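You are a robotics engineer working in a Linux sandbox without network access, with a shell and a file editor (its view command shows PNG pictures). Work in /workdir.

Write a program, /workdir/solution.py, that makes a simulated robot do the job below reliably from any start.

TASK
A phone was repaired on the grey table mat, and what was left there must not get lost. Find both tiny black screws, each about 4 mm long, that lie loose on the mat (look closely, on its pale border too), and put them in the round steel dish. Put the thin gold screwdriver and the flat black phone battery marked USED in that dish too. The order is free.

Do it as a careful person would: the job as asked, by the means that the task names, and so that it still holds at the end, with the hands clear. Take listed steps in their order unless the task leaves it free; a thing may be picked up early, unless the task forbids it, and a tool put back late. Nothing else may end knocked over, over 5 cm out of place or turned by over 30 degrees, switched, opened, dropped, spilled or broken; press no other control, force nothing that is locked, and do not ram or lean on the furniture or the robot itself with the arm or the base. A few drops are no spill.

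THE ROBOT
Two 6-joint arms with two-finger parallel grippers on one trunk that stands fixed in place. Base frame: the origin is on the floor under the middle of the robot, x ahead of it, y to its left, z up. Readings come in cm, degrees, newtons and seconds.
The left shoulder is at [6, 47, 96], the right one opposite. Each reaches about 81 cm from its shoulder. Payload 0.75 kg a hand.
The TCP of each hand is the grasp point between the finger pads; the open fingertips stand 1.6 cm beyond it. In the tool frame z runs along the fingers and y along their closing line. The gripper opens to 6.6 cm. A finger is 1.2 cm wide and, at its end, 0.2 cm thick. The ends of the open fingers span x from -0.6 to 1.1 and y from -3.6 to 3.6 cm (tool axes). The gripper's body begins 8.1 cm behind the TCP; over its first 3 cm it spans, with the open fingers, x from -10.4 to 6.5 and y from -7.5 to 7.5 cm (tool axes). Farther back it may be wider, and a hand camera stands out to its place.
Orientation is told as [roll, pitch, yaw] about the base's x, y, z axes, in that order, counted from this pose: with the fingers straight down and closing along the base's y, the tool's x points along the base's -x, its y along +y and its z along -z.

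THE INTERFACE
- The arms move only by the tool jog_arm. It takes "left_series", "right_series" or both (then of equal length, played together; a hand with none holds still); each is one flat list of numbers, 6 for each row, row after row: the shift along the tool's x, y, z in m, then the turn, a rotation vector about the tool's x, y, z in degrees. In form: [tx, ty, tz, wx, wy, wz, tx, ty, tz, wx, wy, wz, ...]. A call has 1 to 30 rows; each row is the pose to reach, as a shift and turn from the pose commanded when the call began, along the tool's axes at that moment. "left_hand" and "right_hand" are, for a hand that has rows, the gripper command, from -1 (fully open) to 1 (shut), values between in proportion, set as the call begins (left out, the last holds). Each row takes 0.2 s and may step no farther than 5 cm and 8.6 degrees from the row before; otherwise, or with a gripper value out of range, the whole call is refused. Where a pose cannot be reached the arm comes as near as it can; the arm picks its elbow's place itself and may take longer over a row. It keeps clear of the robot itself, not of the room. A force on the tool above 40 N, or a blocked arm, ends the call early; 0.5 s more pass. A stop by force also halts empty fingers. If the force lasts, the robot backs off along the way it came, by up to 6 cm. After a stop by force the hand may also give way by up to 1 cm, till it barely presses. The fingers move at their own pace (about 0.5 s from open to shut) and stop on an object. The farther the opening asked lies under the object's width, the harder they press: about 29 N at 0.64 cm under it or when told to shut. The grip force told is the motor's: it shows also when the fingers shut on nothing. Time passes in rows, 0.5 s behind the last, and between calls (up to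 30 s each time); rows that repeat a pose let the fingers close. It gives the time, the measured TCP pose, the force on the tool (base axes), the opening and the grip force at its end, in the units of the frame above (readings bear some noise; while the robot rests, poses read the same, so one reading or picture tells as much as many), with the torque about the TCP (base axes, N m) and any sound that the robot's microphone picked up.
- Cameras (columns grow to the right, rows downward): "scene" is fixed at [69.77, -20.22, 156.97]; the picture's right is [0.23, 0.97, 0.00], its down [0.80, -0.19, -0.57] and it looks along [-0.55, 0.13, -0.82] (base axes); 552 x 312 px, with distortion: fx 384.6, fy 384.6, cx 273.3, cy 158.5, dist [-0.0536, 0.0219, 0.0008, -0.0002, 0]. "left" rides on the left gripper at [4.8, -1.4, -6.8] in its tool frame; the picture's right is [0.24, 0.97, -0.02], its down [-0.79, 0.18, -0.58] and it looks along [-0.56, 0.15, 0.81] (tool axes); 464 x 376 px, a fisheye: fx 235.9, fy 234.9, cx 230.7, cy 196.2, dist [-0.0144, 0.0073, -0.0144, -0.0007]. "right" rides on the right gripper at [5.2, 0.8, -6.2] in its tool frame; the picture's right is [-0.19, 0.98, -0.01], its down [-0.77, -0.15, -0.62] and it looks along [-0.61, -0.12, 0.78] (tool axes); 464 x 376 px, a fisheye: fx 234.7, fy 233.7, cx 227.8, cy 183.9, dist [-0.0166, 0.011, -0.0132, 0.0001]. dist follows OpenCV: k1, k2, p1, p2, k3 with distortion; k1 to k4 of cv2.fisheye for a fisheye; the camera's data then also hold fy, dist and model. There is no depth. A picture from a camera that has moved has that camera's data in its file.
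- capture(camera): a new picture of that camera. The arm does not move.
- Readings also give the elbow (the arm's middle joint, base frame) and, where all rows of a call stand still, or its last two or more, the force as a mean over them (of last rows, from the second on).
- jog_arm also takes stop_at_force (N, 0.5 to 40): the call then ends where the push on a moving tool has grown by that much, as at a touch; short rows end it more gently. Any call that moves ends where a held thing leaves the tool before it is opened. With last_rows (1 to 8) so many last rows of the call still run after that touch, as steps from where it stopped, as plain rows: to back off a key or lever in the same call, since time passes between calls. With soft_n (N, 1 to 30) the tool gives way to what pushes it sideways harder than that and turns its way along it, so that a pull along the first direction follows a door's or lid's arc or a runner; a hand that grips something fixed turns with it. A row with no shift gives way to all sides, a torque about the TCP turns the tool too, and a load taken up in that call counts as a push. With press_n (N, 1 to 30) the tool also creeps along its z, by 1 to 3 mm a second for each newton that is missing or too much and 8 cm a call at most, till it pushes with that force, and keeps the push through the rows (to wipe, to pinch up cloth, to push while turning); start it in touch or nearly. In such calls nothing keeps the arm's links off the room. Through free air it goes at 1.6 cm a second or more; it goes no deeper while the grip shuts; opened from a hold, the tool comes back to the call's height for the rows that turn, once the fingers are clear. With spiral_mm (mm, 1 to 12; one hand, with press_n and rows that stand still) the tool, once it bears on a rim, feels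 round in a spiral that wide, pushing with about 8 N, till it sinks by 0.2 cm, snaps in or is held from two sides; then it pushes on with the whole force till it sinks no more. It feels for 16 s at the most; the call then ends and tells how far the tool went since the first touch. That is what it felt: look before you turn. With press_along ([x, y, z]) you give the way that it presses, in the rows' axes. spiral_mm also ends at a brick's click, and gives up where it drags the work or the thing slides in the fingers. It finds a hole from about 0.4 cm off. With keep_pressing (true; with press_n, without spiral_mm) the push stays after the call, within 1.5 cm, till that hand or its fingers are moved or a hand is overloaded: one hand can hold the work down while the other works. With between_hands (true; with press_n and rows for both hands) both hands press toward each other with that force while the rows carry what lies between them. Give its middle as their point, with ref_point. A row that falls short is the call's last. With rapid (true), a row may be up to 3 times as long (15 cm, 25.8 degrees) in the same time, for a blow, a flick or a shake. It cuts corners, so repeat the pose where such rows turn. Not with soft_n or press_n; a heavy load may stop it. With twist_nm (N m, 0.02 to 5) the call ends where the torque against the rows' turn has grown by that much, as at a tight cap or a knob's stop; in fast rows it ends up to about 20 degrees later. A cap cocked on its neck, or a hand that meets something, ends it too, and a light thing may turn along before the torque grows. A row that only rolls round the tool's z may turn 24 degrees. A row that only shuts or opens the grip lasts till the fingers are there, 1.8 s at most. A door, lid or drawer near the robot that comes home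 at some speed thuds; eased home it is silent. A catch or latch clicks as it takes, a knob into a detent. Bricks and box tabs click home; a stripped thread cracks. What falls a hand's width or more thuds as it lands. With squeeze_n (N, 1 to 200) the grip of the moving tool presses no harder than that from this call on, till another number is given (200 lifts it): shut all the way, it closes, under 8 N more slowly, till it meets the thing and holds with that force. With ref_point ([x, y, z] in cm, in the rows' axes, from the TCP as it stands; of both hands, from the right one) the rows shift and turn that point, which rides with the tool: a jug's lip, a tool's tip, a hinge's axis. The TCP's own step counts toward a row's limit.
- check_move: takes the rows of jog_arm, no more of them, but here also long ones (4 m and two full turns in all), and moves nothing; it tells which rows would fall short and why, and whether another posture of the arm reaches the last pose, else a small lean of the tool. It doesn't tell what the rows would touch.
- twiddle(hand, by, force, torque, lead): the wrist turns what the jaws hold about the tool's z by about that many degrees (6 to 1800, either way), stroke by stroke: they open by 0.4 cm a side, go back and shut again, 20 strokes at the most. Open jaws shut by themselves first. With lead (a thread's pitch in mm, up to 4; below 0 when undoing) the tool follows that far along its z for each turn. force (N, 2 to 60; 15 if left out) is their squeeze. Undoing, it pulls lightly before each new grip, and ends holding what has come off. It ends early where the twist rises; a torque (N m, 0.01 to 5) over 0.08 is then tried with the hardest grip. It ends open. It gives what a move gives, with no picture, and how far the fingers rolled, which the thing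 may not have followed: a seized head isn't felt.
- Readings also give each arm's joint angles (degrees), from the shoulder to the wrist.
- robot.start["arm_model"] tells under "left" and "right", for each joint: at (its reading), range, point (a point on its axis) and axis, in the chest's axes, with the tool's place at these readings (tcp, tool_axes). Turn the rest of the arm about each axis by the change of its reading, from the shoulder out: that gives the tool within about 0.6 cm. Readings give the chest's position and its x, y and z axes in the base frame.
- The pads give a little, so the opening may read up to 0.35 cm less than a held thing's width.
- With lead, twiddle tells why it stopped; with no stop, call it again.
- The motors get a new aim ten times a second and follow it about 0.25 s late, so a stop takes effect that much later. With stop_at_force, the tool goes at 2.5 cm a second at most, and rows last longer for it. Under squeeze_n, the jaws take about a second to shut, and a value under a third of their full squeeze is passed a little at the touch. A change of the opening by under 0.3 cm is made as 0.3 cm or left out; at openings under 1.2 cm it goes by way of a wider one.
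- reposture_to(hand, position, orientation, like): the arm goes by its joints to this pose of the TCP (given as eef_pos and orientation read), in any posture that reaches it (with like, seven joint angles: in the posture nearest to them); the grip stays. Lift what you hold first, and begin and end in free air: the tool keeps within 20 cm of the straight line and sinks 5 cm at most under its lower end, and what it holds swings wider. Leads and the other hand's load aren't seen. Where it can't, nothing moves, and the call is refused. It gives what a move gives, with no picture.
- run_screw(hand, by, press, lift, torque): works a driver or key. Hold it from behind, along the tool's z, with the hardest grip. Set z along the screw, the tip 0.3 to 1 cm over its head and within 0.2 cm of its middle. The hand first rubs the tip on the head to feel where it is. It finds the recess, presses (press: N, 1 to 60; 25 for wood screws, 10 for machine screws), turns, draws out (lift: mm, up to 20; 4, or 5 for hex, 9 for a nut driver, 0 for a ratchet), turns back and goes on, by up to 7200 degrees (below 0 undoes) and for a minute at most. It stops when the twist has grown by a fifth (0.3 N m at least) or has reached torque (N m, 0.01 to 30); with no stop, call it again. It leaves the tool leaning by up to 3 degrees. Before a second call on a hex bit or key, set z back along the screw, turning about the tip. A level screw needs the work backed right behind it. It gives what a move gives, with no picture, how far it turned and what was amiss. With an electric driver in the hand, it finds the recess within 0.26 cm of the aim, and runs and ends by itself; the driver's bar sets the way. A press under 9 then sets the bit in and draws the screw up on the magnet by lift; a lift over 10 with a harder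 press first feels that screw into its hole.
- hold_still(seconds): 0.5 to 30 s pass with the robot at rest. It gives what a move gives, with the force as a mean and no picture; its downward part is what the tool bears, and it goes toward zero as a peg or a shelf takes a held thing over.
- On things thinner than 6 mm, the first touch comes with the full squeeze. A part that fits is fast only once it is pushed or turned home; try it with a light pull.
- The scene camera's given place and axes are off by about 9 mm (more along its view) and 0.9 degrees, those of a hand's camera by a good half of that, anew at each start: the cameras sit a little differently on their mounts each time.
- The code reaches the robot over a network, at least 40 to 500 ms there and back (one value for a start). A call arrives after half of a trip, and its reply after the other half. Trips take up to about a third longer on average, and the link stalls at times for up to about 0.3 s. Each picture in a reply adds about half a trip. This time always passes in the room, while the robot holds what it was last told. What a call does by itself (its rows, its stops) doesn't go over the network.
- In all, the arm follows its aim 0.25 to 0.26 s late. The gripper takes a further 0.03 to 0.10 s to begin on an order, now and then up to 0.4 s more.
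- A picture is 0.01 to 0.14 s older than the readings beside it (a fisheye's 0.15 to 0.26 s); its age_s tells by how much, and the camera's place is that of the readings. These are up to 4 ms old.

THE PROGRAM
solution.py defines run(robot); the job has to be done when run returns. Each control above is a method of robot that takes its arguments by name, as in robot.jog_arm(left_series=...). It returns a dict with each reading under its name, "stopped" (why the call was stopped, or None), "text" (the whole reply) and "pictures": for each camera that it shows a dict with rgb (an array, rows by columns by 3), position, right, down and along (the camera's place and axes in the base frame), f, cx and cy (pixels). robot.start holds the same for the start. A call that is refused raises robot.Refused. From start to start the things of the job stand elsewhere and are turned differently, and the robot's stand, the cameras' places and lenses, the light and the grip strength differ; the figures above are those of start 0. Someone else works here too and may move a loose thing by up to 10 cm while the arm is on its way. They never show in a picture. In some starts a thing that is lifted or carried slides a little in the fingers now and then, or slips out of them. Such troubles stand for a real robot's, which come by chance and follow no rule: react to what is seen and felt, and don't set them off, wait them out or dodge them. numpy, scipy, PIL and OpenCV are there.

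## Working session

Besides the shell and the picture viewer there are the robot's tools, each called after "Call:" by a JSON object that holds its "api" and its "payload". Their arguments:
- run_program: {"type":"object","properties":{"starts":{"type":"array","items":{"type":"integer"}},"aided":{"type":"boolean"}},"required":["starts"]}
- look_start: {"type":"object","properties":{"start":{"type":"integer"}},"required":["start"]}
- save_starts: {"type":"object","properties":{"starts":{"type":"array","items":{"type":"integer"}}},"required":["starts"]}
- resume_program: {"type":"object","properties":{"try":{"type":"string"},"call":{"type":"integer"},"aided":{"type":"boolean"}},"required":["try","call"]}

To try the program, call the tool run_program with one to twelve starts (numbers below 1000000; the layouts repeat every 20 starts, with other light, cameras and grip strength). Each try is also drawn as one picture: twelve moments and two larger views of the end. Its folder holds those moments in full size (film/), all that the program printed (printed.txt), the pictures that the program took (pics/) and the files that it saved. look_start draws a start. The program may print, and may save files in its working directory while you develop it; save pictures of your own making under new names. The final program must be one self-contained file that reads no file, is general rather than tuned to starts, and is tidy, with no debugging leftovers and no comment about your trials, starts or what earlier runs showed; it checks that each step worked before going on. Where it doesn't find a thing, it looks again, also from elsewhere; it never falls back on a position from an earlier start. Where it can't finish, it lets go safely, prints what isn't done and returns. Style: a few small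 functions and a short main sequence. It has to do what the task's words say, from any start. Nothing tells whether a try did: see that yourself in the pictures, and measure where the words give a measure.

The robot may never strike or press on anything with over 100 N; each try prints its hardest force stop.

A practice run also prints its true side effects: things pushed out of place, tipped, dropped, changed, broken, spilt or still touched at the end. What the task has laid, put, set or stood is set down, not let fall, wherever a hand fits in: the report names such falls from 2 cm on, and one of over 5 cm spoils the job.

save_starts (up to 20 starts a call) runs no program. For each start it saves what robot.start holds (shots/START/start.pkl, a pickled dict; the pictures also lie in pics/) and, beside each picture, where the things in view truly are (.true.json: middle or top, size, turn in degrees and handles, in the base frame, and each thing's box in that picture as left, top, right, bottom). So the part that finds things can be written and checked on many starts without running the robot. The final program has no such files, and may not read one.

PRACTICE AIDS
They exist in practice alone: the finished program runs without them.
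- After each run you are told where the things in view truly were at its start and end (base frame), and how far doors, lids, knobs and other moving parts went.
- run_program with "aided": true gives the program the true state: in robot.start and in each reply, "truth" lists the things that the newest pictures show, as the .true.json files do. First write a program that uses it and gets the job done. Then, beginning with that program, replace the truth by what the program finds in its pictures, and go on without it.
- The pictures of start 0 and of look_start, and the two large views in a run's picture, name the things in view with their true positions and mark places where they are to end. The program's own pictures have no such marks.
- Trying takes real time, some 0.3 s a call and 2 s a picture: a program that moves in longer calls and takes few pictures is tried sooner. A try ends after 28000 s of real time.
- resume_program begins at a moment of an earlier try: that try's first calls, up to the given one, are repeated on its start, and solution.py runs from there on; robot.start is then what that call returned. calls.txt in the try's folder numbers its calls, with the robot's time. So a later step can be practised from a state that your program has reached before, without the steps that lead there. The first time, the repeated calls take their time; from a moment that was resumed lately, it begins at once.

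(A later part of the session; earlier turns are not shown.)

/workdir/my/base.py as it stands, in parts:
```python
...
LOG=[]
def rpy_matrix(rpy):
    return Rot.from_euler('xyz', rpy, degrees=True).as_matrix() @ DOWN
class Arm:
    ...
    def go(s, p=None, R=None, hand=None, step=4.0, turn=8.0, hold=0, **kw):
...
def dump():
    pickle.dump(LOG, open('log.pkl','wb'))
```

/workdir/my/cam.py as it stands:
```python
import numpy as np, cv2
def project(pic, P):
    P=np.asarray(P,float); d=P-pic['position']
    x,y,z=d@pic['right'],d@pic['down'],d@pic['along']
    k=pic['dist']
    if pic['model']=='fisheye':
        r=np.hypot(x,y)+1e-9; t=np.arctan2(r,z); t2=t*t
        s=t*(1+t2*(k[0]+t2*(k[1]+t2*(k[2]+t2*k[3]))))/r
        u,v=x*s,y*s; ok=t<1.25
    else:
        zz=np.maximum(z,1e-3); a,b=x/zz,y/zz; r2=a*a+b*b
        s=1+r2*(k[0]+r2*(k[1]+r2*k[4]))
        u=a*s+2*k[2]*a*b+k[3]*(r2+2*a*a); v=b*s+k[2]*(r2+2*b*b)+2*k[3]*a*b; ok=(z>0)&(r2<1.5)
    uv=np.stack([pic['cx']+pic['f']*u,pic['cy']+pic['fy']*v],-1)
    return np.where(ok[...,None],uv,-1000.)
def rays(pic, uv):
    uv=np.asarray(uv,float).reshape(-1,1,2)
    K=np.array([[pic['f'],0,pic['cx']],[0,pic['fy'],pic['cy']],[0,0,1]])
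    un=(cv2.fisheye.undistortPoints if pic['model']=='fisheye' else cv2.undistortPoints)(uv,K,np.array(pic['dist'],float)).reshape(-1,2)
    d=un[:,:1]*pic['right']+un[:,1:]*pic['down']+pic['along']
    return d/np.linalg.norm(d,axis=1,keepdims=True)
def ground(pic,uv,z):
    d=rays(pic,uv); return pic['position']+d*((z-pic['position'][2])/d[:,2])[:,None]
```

```bash
cd /workdir; cat > my/tr.py <<'EOF'
import json,pickle,numpy as np
def truth(s):
    th={}
    for c in ['scene','left','right']:
        for t in json.load(open(f'/workdir/shots/{s}/pics/000_{c}.true.json'))['things']:
            th[t['name']]=t
    return th
def start(s): return pickle.load(open(f'/workdir/shots/{s}/start.pkl','rb'))
def matframe(th):
    m=th['table mat']; a=np.radians(m['yaw']+90)
    return np.array(m['centre'])+[0,0,.1], np.array([[np.cos(a),-np.sin(a),0],[np.sin(a),np.cos(a),0],[0,0,1]])
EOF
cd my; python3 -c "
from tr import *
for k in range(20):
  for s in (k,k+20):
    th=truth(s); c,R=matframe(th)
    print(s,c.round(1),th['table mat']['yaw']+90,th['table mat']['size'][0],*[(n[:5],*((np.array(th[n]['centre'])-c)@R)[:2].round(1).tolist(),max(th[n]['size'])) for n in ['steel parts dish','precision screwdriver','used phone battery','tiny screw'] if n in th])
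"
```

```text
0 [44.2  1.  76.8] -4.0 59.4 ('steel', -9.5, -9.9, 14.2) ('preci', -9.3, 10.7, 10.2) ('used ', -2.1, -25.2, 6.6)
20 [44.2  1.  76.8] -4.0 59.4 ('steel', -9.5, -9.9, 14.2) ('preci', -9.3, 10.7, 10.2) ('used ', -2.1, -25.2, 6.6)
1 [44.1  4.8 77. ] -2.0 59.4 ('steel', -7.7, -4.1, 16.0) ('preci', -9.8, 12.0, 10.2) ('used ', -9.6, -18.5, 6.6)
21 [44.1  4.8 77. ] -2.0 59.4 ('steel', -7.7, -4.0, 16.0) ('preci', -9.8, 12.0, 10.2) ('used ', -9.6, -18.5, 6.6)
2 [49.4  1.5 77. ] -5.0 59.4 ('steel', -3.5, -11.2, 14.5) ('preci', -11.8, 10.3, 10.2) ('used ', -12.9, -27.3, 6.6)
22 [49.4  1.5 77. ] -5.0 59.4 ('steel', -3.5, -11.2, 14.5) ('preci', -11.8, 10.3, 10.2) ('used ', -12.9, -27.3, 6.6)
3 [41.  12.4 76.6] 1.0 59.4 ('steel', -2.8, -9.0, 15.9) ('preci', -10.3, 9.2, 10.2) ('used ', 2.4, -22.9, 6.6)
23 [41.  12.4 76.6] 1.0 59.4 ('steel', -2.8, -9.0, 15.9) ('preci', -10.3, 9.2, 10.2) ('used ', 2.4, -22.9, 6.6)
4 [46.1  9.4 77.5] 4.0 59.4 ('steel', -4.6, -6.1, 16.1) ('preci', -8.7, 10.1, 10.2) ('used ', -1.3, -23.1, 6.6)
24 [46.1  9.4 77.5] 4.0 59.4 ('steel', -4.6, -6.1, 16.1) ('preci', -8.7, 10.1, 10.2) ('used ', -1.3, -23.1, 6.6)
5 [46.2  7.6 77.7] -3.0 59.4 ('steel', -4.6, -3.5, 14.4) ('preci', -13.0, 11.1, 10.2) ('used ', -3.9, -17.5, 6.6)
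25 [46.2  7.6 77.7] -3.0 59.4 ('steel', -4.6, -3.5, 14.4) ('preci', -13.0, 11.1, 10.2) ('used ', -3.9, -17.5, 6.6)
6 [49.9  9.5 77.1] 7.0 59.4 ('steel', -5.3, 0.4, 14.2) ('preci', -11.6, 12.2, 10.2) ('used ', -16.3, -23.3, 6.6)
26 [49.9  9.5 77.1] 7.0 59.4 ('steel', -5.3, 0.4, 14.2) ('preci', -11.6, 12.2, 10.2) ('used ', -16.3, -23.3, 6.6)
7 [52.7  1.2 76.5] -4.0 59.4 ('steel', -9.9, -3.4, 14.8) ('preci', -10.9, 13.5, 10.2) ('used ', -0.5, -22.0, 6.6)
27 [52.7  1.2 76.5] -4.0 59.4 ('steel', -9.9, -3.4, 14.8) ('preci', -10.9, 13.5, 10.2) ('used ', -0.5, -22.0, 6.6)
8 [48.3 10.7 77.8] 1.0 59.4 ('steel', -2.5, -7.7, 16.2) ('preci', -12.6, 11.3, 10.2) ('used ', -13.3, -26.2, 6.6)
28 [48.3 10.7 77.8] 1.0 59.4 ('steel', -2.5, -7.7, 16.2) ('preci', -12.6, 11.3, 10.2) ('used ', -13.3, -26.2, 6.6)
9 [44.9  7.4 76.6] 5.0 59.4 ('steel', -6.5, -4.8, 15.9) ('preci', -8.5, 8.5, 10.2) ('used ', -14.3, -24.8, 6.6)
29 [44.9  7.4 76.6] 5.0 59.4 ('steel', -6.5, -4.8, 15.9) ('preci', -8.5, 8.5, 10.2) ('used ', -14.3, -24.8, 6.6)
10 [50.5  5.5 77.9] -4.0 59.4 ('steel', -5.5, -6.8, 15.3) ('preci', -11.2, 12.4, 10.2) ('used ', -1.3, -22.4, 6.6)
30 [50.5  5.5 77.9] -4.0 59.4 ('steel', -5.5, -6.8, 15.3) ('preci', -11.2, 12.4, 10.2) ('used ', -1.3, -22.4, 6.6)
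11 [48.9  5.3 78. ] 2.0 59.4 ('steel', -10.1, -2.0, 15.0) ('preci', -9.4, 10.6, 10.2) ('used ', -13.9, -24.9, 6.6)
31 [48.9  5.3 78. ] 2.0 59.4 ('steel', -10.1, -2.0, 15.0) ('preci', -9.4, 10.6, 10.2) ('used ', -13.9, -24.9, 6.6)
12 [ 63.9 -52.9  76.5] -42.0 59.4 ('steel', -7.0, -2.3, 13.9) ('preci', -11.4, 10.7, 10.2) ('used ', -2.0, -16.7, 6.6)Traceback (most recent call last):
  File "<string>", line 5, in <module>
    th=truth(s); c,R=matframe(th)
                     ~~~~~~~~^^^^
  File "/workdir/my/tr.py", line 10, in matframe
    m=th['table mat']; a=np.radians(m['yaw']+90)
      ~~^^^^^^^^^^^^^
KeyError: 'table mat'
```

```bash
cd /workdir/my; python3 -c "
from tr import *
from cam import *
for s in range(13,20):
    th=truth(s); c,R=matframe(th)
    print(s,c.round(1),th['table mat']['yaw']+90,th['table mat']['size'][0],*[(n[:5],*((np.array(th[n]['centre'])-c)@R)[:2].round(1).tolist(),max(th[n]['size'])) for n in ['steel parts dish','precision screwdriver','used phone battery','tiny screw'] if n in th])
rows=[]
for s in (32,35,36):
    d=start(s)['pictures']
    rows.append(np.hstack([cv2.resize(d[c]['rgb'],(d[c]['rgb'].shape[1]*250//d[c]['rgb'].shape[0],250),interpolation=cv2.INTER_AREA) for c in d]))
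cv2.imwrite('a.png',np.vstack(rows)[:,:,::-1])
# median ortho of the mat
g=np.stack(np.meshgrid(np.arange(-24,24,.1),np.arange(-34,34,.1),[0.],indexing='ij'),-1)[:,:,0]
ims=[]
for s in range(40):
    c,R=matframe(truth(s%20))
    for k,p in start(s)['pictures'].items():
        if k!='scene': continue
        uv=project(p,g@R.T+c).astype(np.float32)
        im=cv2.remap(p['rgb'].astype(np.float32),uv,None,cv2.INTER_LINEAR,borderValue=(np.nan,)*3)
        ims.append(im)
cv2.imwrite('b.png',np.hstack([np.nan_to_num(ims[10]),np.nan_to_num(ims[1])])[:,:,::-1])
import numpy as np
for c in ['left','right','scene']:
    print(c,np.percentile([start(s)['pictures'][c]['f'] for s in range(40)],[0,50,100]))
"
```

```text
13 [45.7  1.9 76.9] -2.0 59.4 ('steel', -3.5, -6.2, 14.8) ('preci', -11.0, 9.3, 10.2) ('used ', -16.7, -22.9, 6.6)
14 [50.1  9.4 76.2] 5.0 59.4 ('steel', -10.8, -3.1, 16.2) ('preci', -10.8, 7.8, 10.2) ('used ', -10.9, -20.1, 6.6)
15 [ 63.1 -60.1  76.3] -49.0 59.4 ('steel', -8.8, -8.6, 15.4) ('preci', -11.1, 11.5, 10.2) ('used ', -5.4, -24.7, 6.6)
16 [56.1 65.8 76.6] 44.0 59.4 ('steel', -11.9, -3.7, 13.9) ('preci', -12.5, 9.3, 10.2) ('used ', -3.5, -16.2, 6.6)
17 [48.1  7.4 76.8] 5.0 59.4 ('steel', -7.1, -9.7, 16.1) ('preci', -12.1, 10.5, 10.2) ('used ', -7.3, -26.1, 6.6)
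18 [49.3 -1.2 77.1] -6.0 59.4 ('steel', -1.2, -6.7, 15.0) ('preci', -11.1, 9.1, 10.2) ('used ', -10.7, -22.6, 6.6)
19 [45.6 -0.7 77.9] -5.0 59.4 ('steel', -4.2, -6.6, 14.4) ('preci', -10.9, 8.4, 10.2) ('used ', -11.4, -25.3, 6.6)
left [216.8  236.85 255.  ]
right [215.3 235.  253.9]
scene [297.9 420.6 442. ][ WARN:0@1.122] global loadsave.cpp:1063 imwrite_ Unsupported depth image for selected encoder is fallbacked to CV_8U.
```

View /workdir/my/a.png

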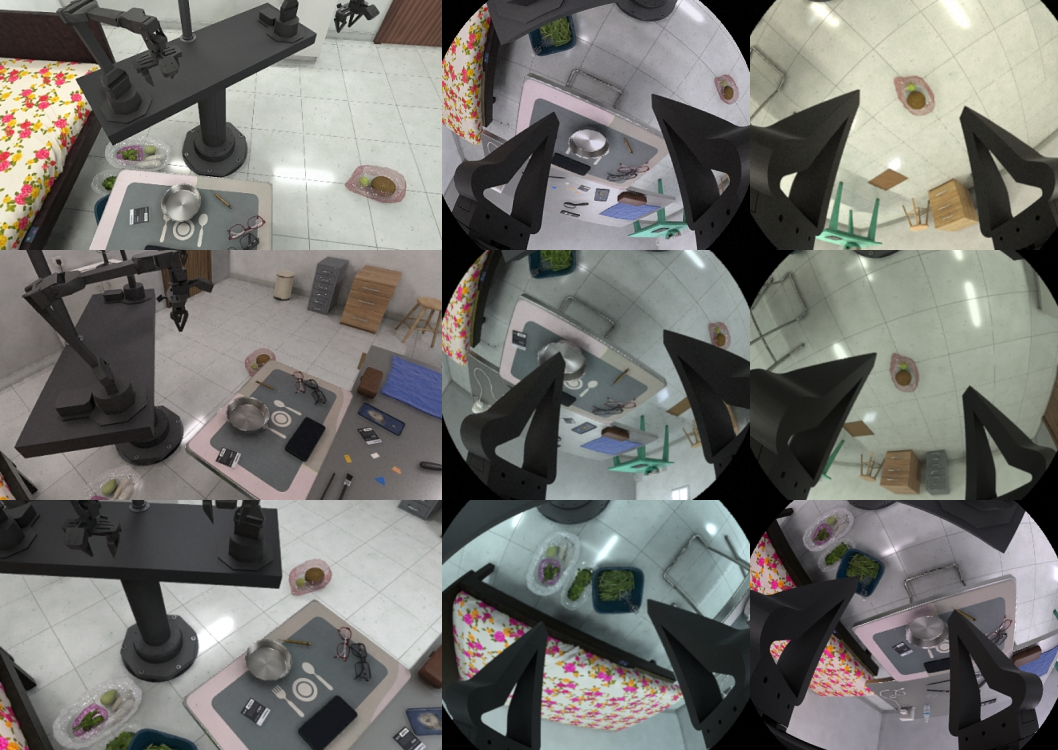

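View /workdir/my/b.png

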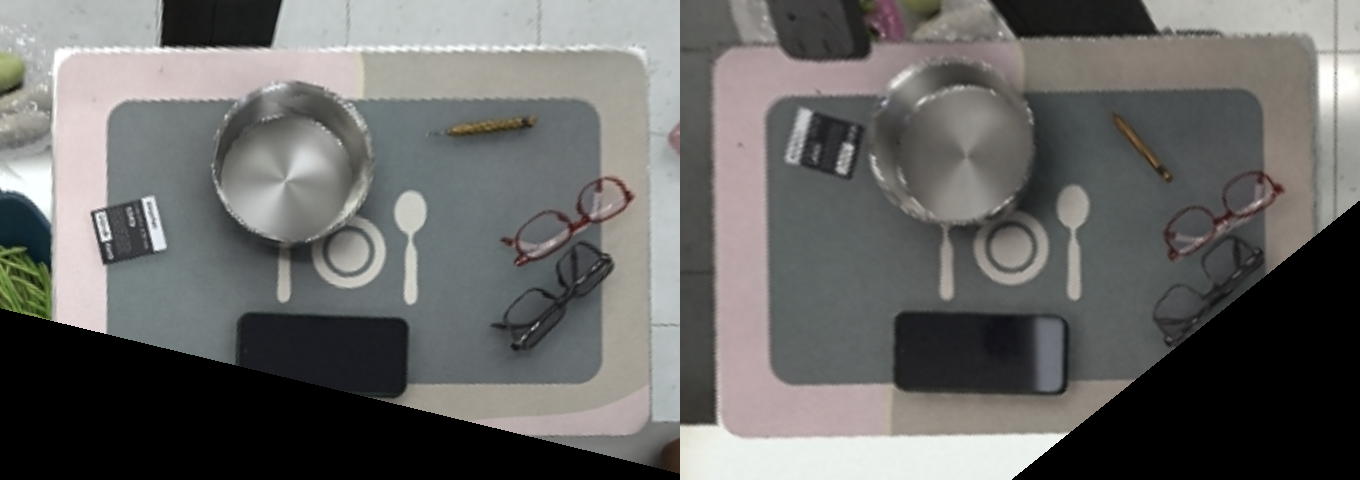

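```bash
cd /workdir/my; cat > fit0.py <<'EOF'
from tr import *
from cam import *
from scipy.spatial.transform import Rotation as Rot
def rounded(cx,cy,hx,hy,r,step):
    pts=[]
    for k,(sx,sy) in enumerate([(1,1),(-1,1),(-1,-1),(1,-1)]):
        a=np.radians(np.linspace(90*k,90*k+90,24))
        pts.append(np.c_[cx+sx*(hx-r)+r*np.cos(a),cy+sy*(hy-r)+r*np.sin(a)])
    return resample(np.vstack(pts),step)
def resample(p,step):
    p=np.vstack([p,p[:1]]); s=np.r_[0,np.cumsum(np.linalg.norm(np.diff(p,axis=0),axis=1))]
    t=np.arange(0,s[-1],step); f=lambda t:np.c_[np.interp(t%s[-1],s,p[:,0]),np.interp(t%s[-1],s,p[:,1])]
    d=f(t+.1)-f(t-.1); d/=np.linalg.norm(d,axis=1,keepdims=True)
    return np.c_[f(t),0*t,d[:,1],-d[:,0],0*t]
def flip(e): return e*[1,1,1,-1,-1,-1]
def withpose(p,R,t):
    q=dict(p); q['right'],q['down'],q['along']=R.T; q['position']=t; return q
def axes(p): return np.c_[p['right'],p['down'],p['along']]
def fit(p,E,sr=4,st=1.5,sched=(30,20,14,10,7,5,3,2,2,2),dbg=False):
    g=np.log(cv2.GaussianBlur(p['rgb'].astype(np.float32)@np.float32([.6,.2,.2]),(0,0),0.8)+20)
    gl=cv2.GaussianBlur(p['rgb'].astype(np.float32)@np.float32([.6,.2,.2]),(0,0),0.8)
    G=[cv2.Sobel(g,cv2.CV_32F,*k)/8 for k in ((1,0),(0,1))]
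    GL=[cv2.Sobel(gl,cv2.CV_32F,*k)/8 for k in ((1,0),(0,1))]
    R0,t0=axes(p),p['position']; x=np.zeros(6)
    at=lambda x:withpose(p,Rot.from_rotvec(x[:3],degrees=True).as_matrix()@R0,t0+x[3:])
    W0=np.diag(1/np.r_[[sr]*3,[st]*3]**2)
    for reach in sched:
        q=at(x); uv=project(q,E[:,:3]); h,w=g.shape
        ok=(uv[:,0]>3)&(uv[:,0]<w-4)&(uv[:,1]>3)&(uv[:,1]<h-4)
        e=E[ok]; uv=uv[ok]
        if len(e)<10: return q,0,None
        tan=project(q,e[:,:3]+.02*np.cross([0,0,1],e[:,3:]))-uv; tan/=np.linalg.norm(tan,axis=1,keepdims=True)
        n=np.c_[-tan[:,1],tan[:,0]]
        s=np.arange(-reach-1,reach+1.1,.5)
        m=(uv[:,None]+s[None,:,None]*n[:,None]).astype(np.float32)
        gx,gy=[cv2.remap(a,m,None,cv2.INTER_CUBIC) for a in G]
        al=gx*n[:,:1]+gy*n[:,1:]; ac=gx*tan[:,:1]+gy*tan[:,1:]
        gx,gy=[cv2.remap(a,m,None,cv2.INTER_CUBIC) for a in GL]
        lin=gx*n[:,:1]+gy*n[:,1:]
        pk=(al>0.04)&(np.abs(ac)<.35*al)&(lin>=np.roll(lin,1,1))&(lin>np.roll(lin,-1,1)); pk[:,[0,-1]]=False
        sc=pk*np.minimum(al,.12)*np.exp(-.5*(s/reach*1.5)**2)
        j=sc.argmax(1); i=np.where(sc.max(1)>0)[0]; j=j[i]
        a,b,c=lin[i,j-1],lin[i,j],lin[i,j+1]
        r=s[j]+.25*(a-c)/(a-2*b+c)
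        J=np.stack([((project(at(x+d),e[i,:3])-uv[i])*n[i]).sum(1)/.01 for d in np.eye(6)*.01],1)
        J[np.abs(J).max(1)>500]=0
        dx=np.zeros(6)
        for sig in (reach,reach/2,reach/4,reach/6,reach/6):
            wt=1/(1+((r-J@dx)/sig)**2)**2/(2*sig)**2
            H=J.T@(J*wt[:,None])+W0
            dx=np.linalg.solve(H,J.T@(wt*r)-W0@x)
        x+=dx; r=r-J@dx
    return at(x),(np.abs(r)<.7).sum()/len(e),dict(x=x,e=e[i],r=r,sd=np.sqrt(np.diag(np.linalg.inv(H))),uv=uv[i],n=(np.abs(r)<.7).sum())
def inmat(p,c,R): return withpose(p,R.T@axes(p),R.T@(p['position']-c))
if __name__=='__main__':
    E=rounded(0,0,14.25,24.7,2.3,.4)
    res=.05
    g=np.stack(np.meshgrid(np.arange(-22,22,res),np.arange(-32,32,res),[0.],indexing='ij'),-1)[:,:,0]
    ims=[]
    for s in range(40):
        c,R=matframe(truth(s%20))
        for k,p in start(s)['pictures'].items():
            if k=='right' or s%20 in (12,15,16): continue
            q,sc,d=fit(inmat(p,c,R),E)
            if d is None or d['n']<230: continue
            print(s,k,round(sc,2),d['n'],d['x'].round(1))
            uv=project(q,g).astype(np.float32)
            im=cv2.remap(p['rgb'].astype(np.float32),uv,None,cv2.INTER_CUBIC,borderValue=(np.nan,)*3)
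            im=im/np.nanmedian(im[200:680,200:1080],axis=(0,1))*110
            ims.append(im.astype(np.float16))
    M=np.vstack([np.nanmedian(np.stack([i[k:k+80] for i in ims]).astype(np.float32),0) for k in range(0,880,80)])
    np.save('mat.npy',M); cv2.imwrite('a.png',np.clip(np.nan_to_num(M),0,255).astype(np.uint8)[:,:,::-1])
EOF
python3 fit0.py 2>&1 | tail -50
```

```text
1 scene 0.73 233 [-0.4 -0.5 -0.8 -0.4  0.2 -1. ]
2 left 0.67 254 [-0.1 -2.1  1.3 -0.6 -0.5  0.6]
3 scene 0.75 285 [ 0.1 -0.3 -0.4  0.3 -0.  -0.2]
3 left 0.67 254 [ 1.8  0.6  2.2  0.5  0.2 -0.1]
5 left 0.73 276 [-3.1 -0.7  3.6 -0.6  0.2 -0.3]
10 scene 0.76 236 [-0.2  0.2 -0.   0.1 -1.1 -0. ]
10 left 0.61 231 [ 2.5  0.3 -4.5  0.2  0.4  0.5]
13 left 0.67 255 [ 0.4 -0.9  1.5  0.8  0.  -1. ]
18 left 0.62 234 [ 0.6 -2.6 -3.6 -0.8 -0.8 -0.3]
19 left 0.63 239 [ 2.2  1.4 -2.5  0.4  0.2  0.5]
20 scene 0.65 247 [ 0.7 -0.   0.   0.2 -0.  -0.7]
21 left 0.61 232 [-1.8  4.  -0.5  0.3 -0.1  0. ]
22 left 0.62 235 [-0.1 -2.   1.  -0.4 -0.2  0.6]
23 scene 0.83 240 [ 0.3  0.2 -0.9 -0.8 -0.3 -1. ]
24 scene 0.76 290 [-0.  -0.8 -0.3  0.3 -0.7 -0.9]
24 left 0.61 230 [-1.7  4.7  0.1  0.6  0.5  0.5]
25 left 0.71 268 [-3.  -0.6  3.7 -0.4 -0.1 -0.1]
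28 scene 0.76 237 [-0.4 -0.2 -0.7 -1.5 -0.6 -1.5]
29 scene 0.66 238 [ 0.9 -0.  -0.5 -1.3 -0.1 -0.9]
33 scene 0.79 301 [ 0.4 -1.4 -1.4 -1.1  0.8 -1.7]
33 left 0.64 244 [ 0.6 -0.7  2.2  0.9  0.3  0.3]
39 scene 0.74 280 [-0.2  0.8 -1.2  0.5 -0.5  0. ]
39 left 0.65 247 [ 1.9  0.5 -1.6  0.4  0.   0.6]
```

View /workdir/my/a.png

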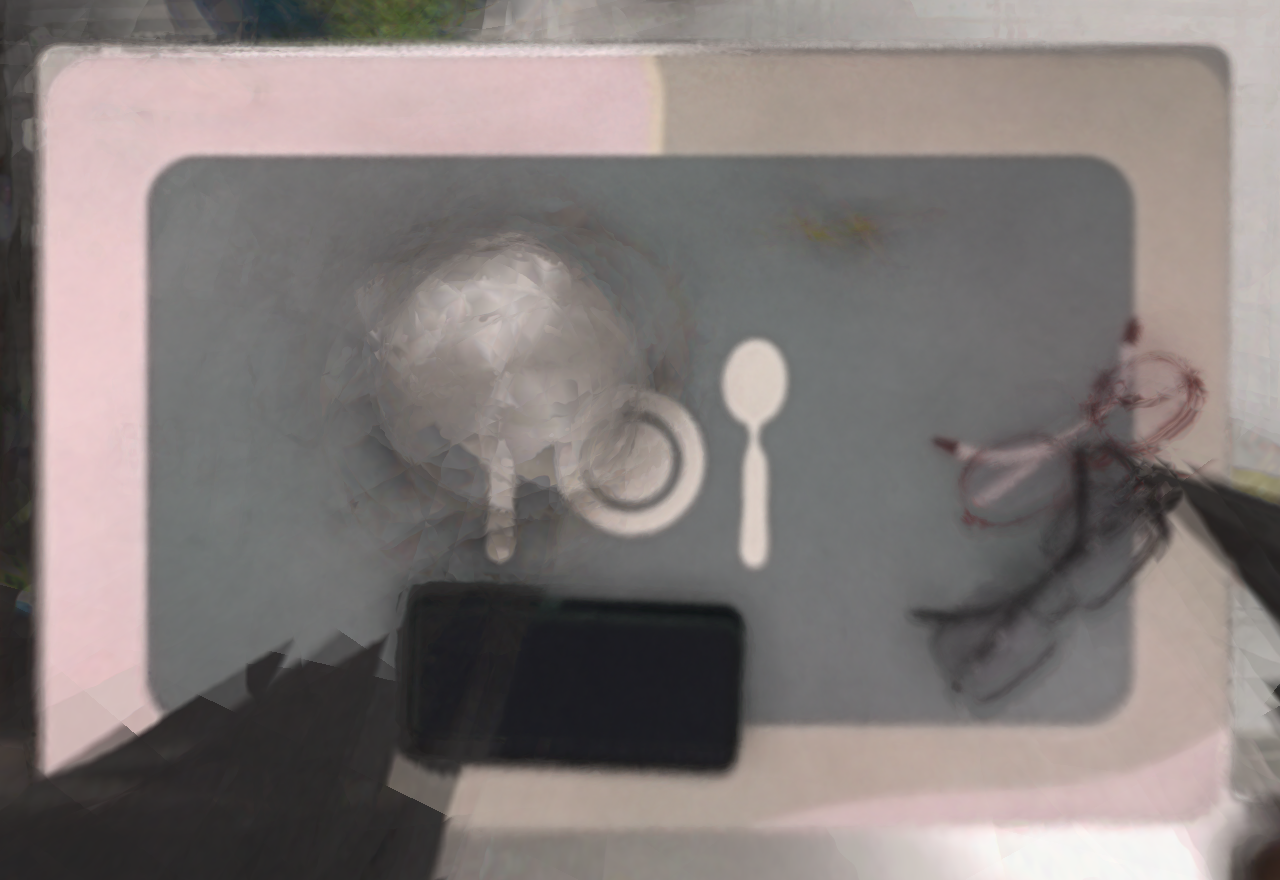

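```bash
cd /workdir/my; cat > t1.py <<'EOF'
from fit0 import *
E=rounded(0,0,14.25,24.7,2.3,.4)
res=.025
g=np.stack(np.meshgrid(np.arange(-7,8,res),np.arange(-10,10,res),[0.],indexing='ij'),-1)[:,:,0]
ims=[]
for s in [0,20,7,27,11,31,14,34,16,36,17,37,15,35]:
    c,R=matframe(truth(s%20))
    for k,p in start(s)['pictures'].items():
        if k!='scene' and not (s in(0,20) and k=='left'): continue
        q,sc,d=fit(inmat(p,c,R),E)
        if d is None or d['n']<150: continue
        uv=project(q,g).astype(np.float32)
        im=cv2.remap(p['rgb'].astype(np.float32),uv,None,cv2.INTER_CUBIC,borderValue=(np.nan,)*3)
        ims.append(im/np.nanmedian(im,axis=(0,1))*110)
M=np.nanmedian(ims,0); print(len(ims))
G=M.mean(2); hi=np.percentile(G,93); b=(G>(110+hi)/2).astype(np.uint8)
cs,_=cv2.findContours(b,cv2.RETR_LIST,cv2.CHAIN_APPROX_NONE)
for c in cs:
    if len(c)>50:
        P=c[:,0,::-1]*res+[-7,-10]; print(P.min(0),P.max(0),(P.min(0)+P.max(0))/2,(P.max(0)-P.min(0))/2)
for x in np.arange(-5,6.6,.5):
    row=b[int((x+7)/res)]; print(x,(np.where(np.diff(row.astype(int)))[0]*res-10+res/2).round(2))
p=start(4)['pictures']['left']['rgb']; p2=start(14)['pictures']['right']['rgb']
z=lambda im,u,v:cv2.resize(im[v-10:v+40,u-25:u+25],None,fx=6,fy=6,interpolation=cv2.INTER_CUBIC)
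T=np.vstack([np.hstack([z(p,150,130),z(p,303,162)]),np.hstack([z(p2,158,203),z(p2,328,174)])])
cv2.imwrite('a.png',np.hstack([np.clip(M,0,255).astype(np.uint8),T])[:,:,::-1])
EOF
python3 t1.py
```

```text
13
[-1.    -2.575] [3.05 1.5 ] [ 1.025  -0.5375] [2.025  2.0375]
[-1.675 -3.175] [3.6 2.1] [ 0.9625 -0.5375] [2.6375 2.6375]
[-1.9   -7.675] [ 6.05  -5.975] [ 2.075 -6.825] [3.975 0.85 ]
[-2.5   -8.175] [-1.5   -7.075] [-2.    -7.625] [0.5  0.55]
[-2.6   -4.175] [4.675 3.175] [ 1.0375 -0.5   ] [3.6375 3.675 ]
[-5.025  4.075] [6.275 7.275] [0.625 5.675] [5.65 1.6 ]
[-7.    -5.425] [-6.175 -4.45 ] [-6.5875 -4.9375] [0.4125 0.4875]
-5.0 [5.46 5.96]
-4.5 [4.64 6.81]
-4.0 [4.34 7.09]
-3.5 [-8.11 -8.01  4.11  7.24]
-3.0 [4.06 7.29]
-2.5 [-8.14 -8.11 -1.21  0.39  4.09  7.24]
-2.0 [-8.14 -7.76 -7.66 -7.46 -5.96 -5.94 -2.39  1.56  4.19  7.09]
-1.5 [-7.71 -7.66 -7.16 -6.31 -2.99 -1.39  0.21  2.14  4.44  6.81]
-1.0 [-7.19 -6.84 -3.41 -2.31 -0.81 -0.29  1.16  2.54  4.91  6.29]
-0.5 [-7.09 -6.89 -3.79 -2.74 -1.91  0.81  1.64  2.84  5.36  5.96]
0.0 [-7.14 -6.81 -3.99 -2.96 -2.29  1.24  1.89  3.01  5.44  5.86]
0.5 [-7.29 -6.59 -4.11 -3.11 -2.51  1.44  2.01  3.14  5.29  6.04]
1.0 [-7.41 -6.41 -4.16 -3.16 -2.59  1.51  2.09  3.19  5.14  6.24]
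1.5 [-7.46 -6.41 -4.16 -3.11 -2.51  1.46  2.04  3.14  5.11  6.31]
2.0 [-7.49 -6.41 -4.06 -2.94 -2.31  1.24  1.86  3.04  5.11  6.31]
2.5 [-7.49 -6.41 -3.89 -2.64 -1.91  0.89  1.61  2.84  5.11  6.29]
3.0 [-7.51 -6.44 -3.64 -2.16 -1.01 -0.11  1.11  2.59  5.11  6.29]
3.5 [-7.54 -6.41 -3.24 -1.14  0.11  2.19  5.11  6.29]
4.0 [-7.59 -6.39 -2.69  1.66  5.06  6.29]
4.5 [-7.66 -6.34 -1.66  0.64  5.01  6.31]
5.0 [-7.69 -6.31  4.96  6.34]
5.5 [-7.66 -6.41  4.96  6.31]
6.0 [-7.34 -6.81  5.11  6.16]
6.5 []
```

View /workdir/my/a.png

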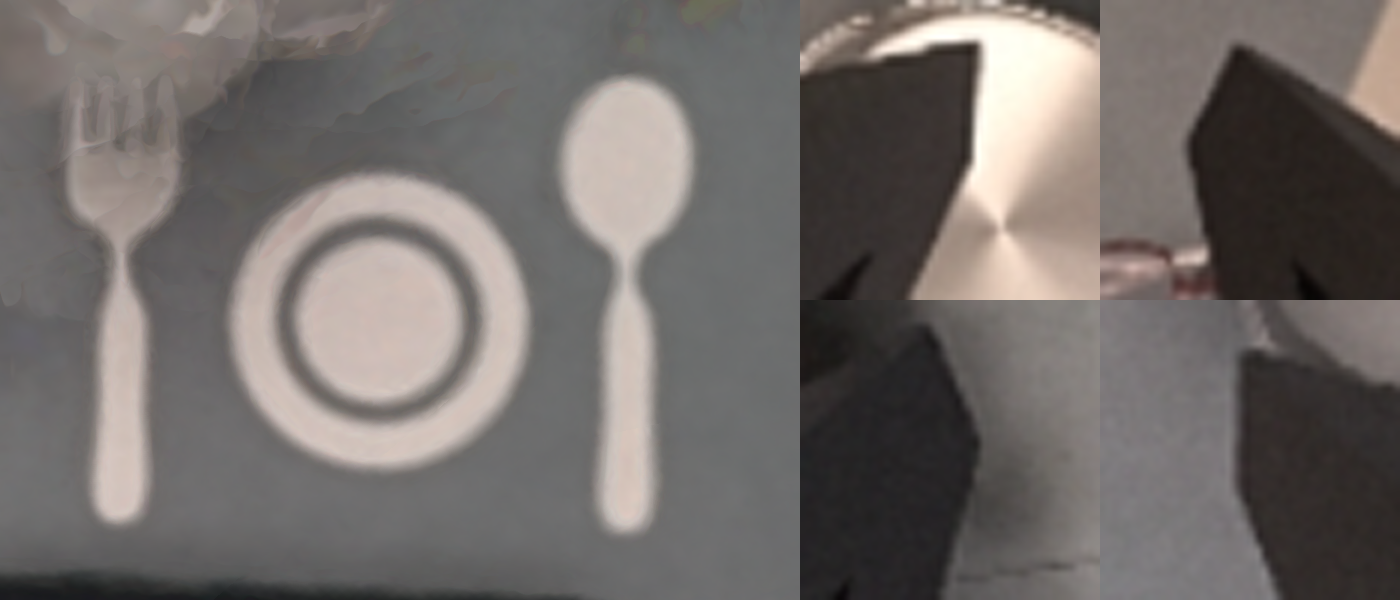

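```bash
cd /workdir/my; cat > find0.py <<'EOF'
from fit0 import *
def oval(cx,cy,rx,ry,step):
    a=np.radians(np.arange(0,360,3)); return resample(np.c_[cx+rx*np.cos(a),cy+ry*np.sin(a)],step)
def model(step=.4):
    bowl=oval(-2.88,5.66,2.16,1.62,step)
    hs=[rounded(3.3,y,2.9,w,.5,step) for y,w in((5.69,.62),(-6.98,.58))]
    return np.vstack([rounded(0,0,14.25,24.7,2.3,step),flip(oval(1.03,-.5,3.66,3.68,step)),flip(bowl[bowl[:,0]<-1.2])]+[flip(h[(h[:,0]>1.3)&(h[:,0]<4.5)]) for h in hs])
E=model()
def guesses(p,z=77,res=.6):
    xs,ys=np.arange(-10,130,res),np.arange(-130,130,res)
    g=np.stack(np.meshgrid(xs,ys,[z],indexing='ij'),-1)[:,:,0]
    uv=project(p,g).astype(np.float32)
    im=cv2.remap(np.log(cv2.GaussianBlur(p['rgb'].astype(np.float32)@np.float32([.6,.2,.2]),(0,0),1)+20),uv,None,cv2.INTER_LINEAR,borderValue=np.nan)
    gx,gy=np.nan_to_num(np.gradient(im)); m=np.hypot(gx,gy)+1e-6
    F=np.fft.fft2(cv2.GaussianBlur(np.dstack([gx,gy])*(np.minimum(m/.12,1)/m)[...,None],(0,0),1.2)@[1,1j],(256,448))
    out=[]
    for a in np.radians(np.arange(0,360,3)):
        P=(E[:,0]+1j*E[:,1])*np.exp(1j*a)/res; T=np.zeros(F.shape,complex)
        np.add.at(T,(np.round(P.real).astype(int),np.round(P.imag).astype(int)),(E[:,3]+1j*E[:,4])*np.exp(1j*a))
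        S=np.fft.ifft2(F*np.fft.fft2(T).conj()).real[:len(xs),:len(ys)]
        i,j=np.unravel_index(S.argmax(),S.shape); out.append((S[i,j],xs[i],ys[j],np.degrees(a)))
    return sorted(out,reverse=True)
if __name__=='__main__':
  import time
  for s in range(40):
    th=truth(s%20); c,R=matframe(th); o=[]
    for k,p in start(s)['pictures'].items():
        G=guesses(p); g=G[0]
        err=np.array([g[1]-c[0],g[2]-c[1],(g[3]-th['table mat']['yaw']-90+180)%360-180])
        g2=[x for x in G if abs((x[3]-g[3]+180)%360-180)>20][0]
        o.append(f'{k} {g[0]:.0f}/{g2[0]:.0f} {err.round(0)}')
    print(s,*o)
EOF
time python3 find0.py
```

```text
0 scene 191/155 [-1. -1.  1.] right 149/146 [-10. -45. -89.] left 176/139 [ 0. -1.  1.]
1 scene 237/186 [-0. -0.  2.] right 210/165 [ 2. -1. -1.] left 125/122 [4. 1. 2.]
2 scene 187/147 [-1. -1. -1.] right 148/145 [ 28.  -4. -70.] left 167/159 [-1.  0. -1.]
3 scene 220/184 [-1. -0.  2.] right 199/157 [ 2.  2. -4.] left 215/177 [-0. -2. -1.]
4 scene 142/135 [1. 0. 2.] right 150/147 [ 1. -1. -1.] left 153/152 [ 20.  97. 161.]
5 scene 154/146 [ 2. -2.  0.] right 152/147 [ 0. -0.  3.] left 217/184 [ 1.  1. -3.]
6 scene 202/176 [ 0.  0. -1.] right 151/147 [  12.  -68. -172.] left 178/170 [  -1.    1. -175.]
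7 scene 145/133 [-2.  1. -2.] right 133/131 [  1.  -2. 175.] left 164/139 [-2.  0. -2.]
8 scene 164/144 [ 2. -2.  2.] right 146/143 [  36. -114.   23.] left 155/142 [-1. -1. -1.]
9 scene 176/149 [-0. -1.  1.] right 151/142 [ 1. -1.  1.] left 178/158 [-2.  1.  1.]
10 scene 225/178 [0. 2. 1.] right 152/143 [  2.   1. 175.] left 185/150 [ 1. -1.  7.]
11 scene 216/162 [-1.  0.  1.] right 166/163 [  25. -110. -164.] left 169/139 [-0. -1.  1.]
12 scene 263/222 [-0. -2.  0.] right 179/175 [-0.  2.  3.] left 141/140 [  6. 100. -15.]
13 scene 159/132 [ 1. -1.  2.] right 236/190 [-1.  1.  2.] left 199/158 [-1. -1. -1.]
14 scene 146/116 [0. 0. 1.] right 131/130 [  23.  -71. -167.] left 149/142 [  27.  -25. -107.]
15 scene 253/212 [-3. -1.  1.] right 194/162 [-1.  2. -2.] left 177/176 [  24.  156. -152.]
16 scene 249/212 [ 0. -1.  1.] right 146/138 [  14. -163.    7.] left 201/180 [-1. -0. -2.]
17 scene 138/133 [ -3. -31. -92.] right 156/146 [-4.  2.  1.] left 190/166 [-2. -2. -2.]
18 scene 164/146 [-2. -0.  0.] right 126/125 [  34.  -78. -117.] left 194/168 [-1.  2.  3.]
19 scene 164/141 [-3. -1. -1.] right 144/139 [ 35.  -7. 113.] left 198/191 [ 34. 102. 164.]
20 scene 261/222 [-0. -1.  1.] right 150/141 [ 32.  -8. -68.] left 161/149 [ 0. -1. -2.]
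21 scene 137/131 [-19. -24.   2.] right 183/165 [ 0. -0. -1.] left 133/133 [ 48. 110. 149.]
22 scene 182/147 [-2.  0.  2.] right 165/142 [-2. -0.  5.] left 176/147 [-1. -0. -1.]
23 scene 208/171 [ 1. -1.  2.] right 141/138 [ 29.  -1. 110.] left 196/159 [-0. -3. -1.]
24 scene 278/231 [-2.  2.  2.] right 211/200 [ 1. -3. -1.] left 140/138 [ 3.  1. -1.]
25 scene 156/134 [-2.  1.  0.] right 163/152 [ 1. -1.  3.] left 203/166 [ 0.  1. -6.]
26 scene 161/138 [-1. -0. -1.] right 166/163 [  1.  -3. 176.] left 168/157 [-1.  1.  5.]
27 scene 155/145 [-1.  1.  1.] right 145/145 [  54. -101. -137.] left 166/144 [-2.  0. -2.]
28 scene 171/136 [-1.  3. -1.] right 134/133 [  24.  -89. -130.] left 187/161 [-1. -2. -1.]
29 scene 245/203 [ 1. -2.  1.] right 142/139 [  29.  -83. -128.] left 197/167 [-2.  1.  1.]
30 scene 165/158 [ 0.  0. -2.] right 154/146 [ 1.  1. -5.] left 182/170 [ 0. -1.  4.]
31 scene 135/126 [-43.  34.  -2.] right 148/145 [  31. -118.   16.] left 156/145 [ 1. -2.  4.]
32 scene 174/132 [-0.  0.  0.] right 185/174 [-1.  2.  3.] left 128/125 [  9.  71. -66.]
33 scene 269/222 [-4. -1.  2.] right 188/177 [-1.  2.  2.] left 228/183 [-2. -2. -1.]
34 scene 195/148 [1. 1. 1.] right 176/173 [  21. -115.   13.] left 159/153 [-0. -3.  4.]
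35 scene 254/198 [1. 1. 1.] right 164/135 [-3.  3. -2.] left 134/134 [ 16. 162.  -5.]
36 scene 191/159 [-3.  0.  1.] right 138/129 [  3. -47. -71.] left 195/185 [-0.  0. -2.]
37 scene 129/126 [ -8. -34. -89.] right 135/133 [  35. -113.   28.] left 168/144 [-1. -1. -2.]
38 scene 165/142 [-2.  1.  0.] right 192/165 [-1. -0.  6.] left 195/167 [-1.  3.  6.]
39 scene 182/163 [ 48.  49. -67.] right 201/178 [ 1. -2. -1.] left 161/147 [ 0. -1.  2.]
real	0m26.756s
user	0m26.223s
sys	0m0.759s
```

```bash
cd /workdir/my; cat > kin.py <<'EOF'
import numpy as np
from scipy.spatial.transform import Rotation as Rot
class Kin:
    def __init__(s,start,side):
        m=start['arm_model'][side]; k=[0,1,3,4,5,6]; s.k=k
        ch=np.array(start['chest position'])
        s.at=np.array(m['at'])[k]; s.pt=np.array(m['point'])[k]+ch; s.ax=np.array(m['axis'])[k]; s.ax/=np.linalg.norm(s.ax,axis=1,keepdims=True)
        s.tcp=np.array(m['tcp'])+ch; s.R0=Rot.from_matrix(np.array(m['tool_axes']).T).as_matrix(); s.rng=np.array(m['range'])[k]
    def fk(s,q):
        R=np.eye(3); t=np.zeros(3); A=[];P=[]
        for M,a,p in zip(Rot.from_rotvec(s.ax*(q-s.at)[:,None],degrees=True).as_matrix(),s.ax,s.pt):
            A.append(R@a);P.append(R@p+t)
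            t=t+R@(p-M@p); R=R@M
        p=R@s.tcp+t; A=np.array(A)
        return p,R@s.R0,np.vstack([np.radians(np.cross(A,p-np.array(P))).T,A.T])
    def ik(s,p,R,q):
        q=np.array(q,float)
        for _ in range(60):
            pp,RR,J=s.fk(q); e=np.r_[p-pp,Rot.from_matrix(R@RR.T).as_rotvec(degrees=True)]
            if np.abs(e).max()<1e-3: break
            d=np.linalg.solve(J.T@J+1e-6*np.eye(6),J.T@e); q=np.clip(q+d*min(1,20/np.abs(d).max()),*s.rng.T)
        return q
EOF
python3 -c "
from kin import *; from tr import *; from base import rpy_matrix
k=Kin(start(0),'left')
for s in range(6):
    d=start(s); q=np.array(d['left_joint angles'])[k.k]
    p,R,J=k.fk(q); print((p-d['left_eef_pos']).round(2),Rot.from_matrix(R@rpy_matrix(d['left_orientation']).T).as_rotvec(degrees=True).round(2))
"
cd /workdir; (cat my/base.py; python3 -c "
import sys; sys.path.insert(0,'my')
from tr import *
print('TR=',[(start(s)['left_eef_pos']+start(s)['right_eef_pos'],matframe(truth(s))[0].tolist(),truth(s)['table mat']['yaw']+90) for s in range(20)])
"; cat <<'EOF'
def known(robot):
    k=np.r_[robot.start['left_eef_pos'],robot.start['right_eef_pos']]
    t=min(TR,key=lambda t:np.linalg.norm(k-t[0]))
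    return np.array(t[1]),Rot.from_euler('z',t[2],degrees=True).as_matrix(),t[2]
def snap(a,tag):
    r=a.robot.capture(camera=a.side)
    LOG.append(dict(tag=tag,side=a.side,pic=r['pictures'][a.side],r={k:v for k,v in a.r.items() if k not in('truth','pictures')},cp=a.cp,cR=a.cR,truth=r.get('truth')))
    return [t for t in r.get('truth',[]) if 'screw' in t['name'] and 'driver' not in t['name']]
def note(a,tag):
    LOG.append(dict(tag=tag,side=a.side,r={k:v for k,v in a.r.items() if k not in('truth','pictures')},cp=a.cp,cR=a.cR,truth=a.r.get('truth')))
EOF
) > my/dev.py; cat my/dev.py > solution.py; cat >> solution.py <<'EOF'
def run(robot):
    c,M,yaw=known(robot)
    A={s:Arm(robot,s) for s in('left','right')}
    SH={'left':np.array([6,47]),'right':np.array([6,-47])}
    park=lambda a:(a.go([*a.cp[:2],102]),a.go([32,SH[a.side][1]*.85,105]))
    for a in A.values(): park(a)
    pts=[c+M@[x,y,8.8] for i,y in enumerate((-23,-8,7,22)) for x in (-14,-5,4,13)[::1 if i%2==0 else -1]]
    found={}
    for s,a in A.items():
        for p in pts:
            if (p[1]>0)!=(s=='left') or np.linalg.norm(p[:2]-SH[s])>59.5: continue
            if a.cp[2]>95: a.go([*p[:2],98],rpy_matrix([0,0,yaw]))
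            a.go(p,hold=1)
            for t in snap(a,'survey'): found[tuple(t['centre'])]=t
        for k,t in list(found.items()):
            if (k[1]>0)!=(s=='left'): continue
            for h in (8.8,4.5):
                a.go([k[0],k[1],c[2]+h],hold=1,hand=-1 if h>5 else .4)
                for t in snap(a,'close'): found[tuple(t['centre'])]=t
            a.go([k[0],k[1],c[2]+8.8])
        park(a)
    for k,t in found.items(): print(t['name'],k,((np.array(k)-c)@M).round(1),t['size'],t['tilt'],t['yaw'],t['foot_top_z'])
    dump()
EOF
```

```text
[-0.03 -0.04  0.01] [-0.07 -0.05 -0.  ]
[-0.01  0.   -0.05] [ 0.08 -0.04  0.05]
[0. 0. 0.] [-0.05  0.02  0.05]
[0.01 0.04 0.02] [0.01 0.01 0.05]
[ 0.   -0.01  0.  ] [ 0.05 -0.06  0.04]
[-0.01 -0.01  0.03] [-0.07 -0.05  0.05]
```

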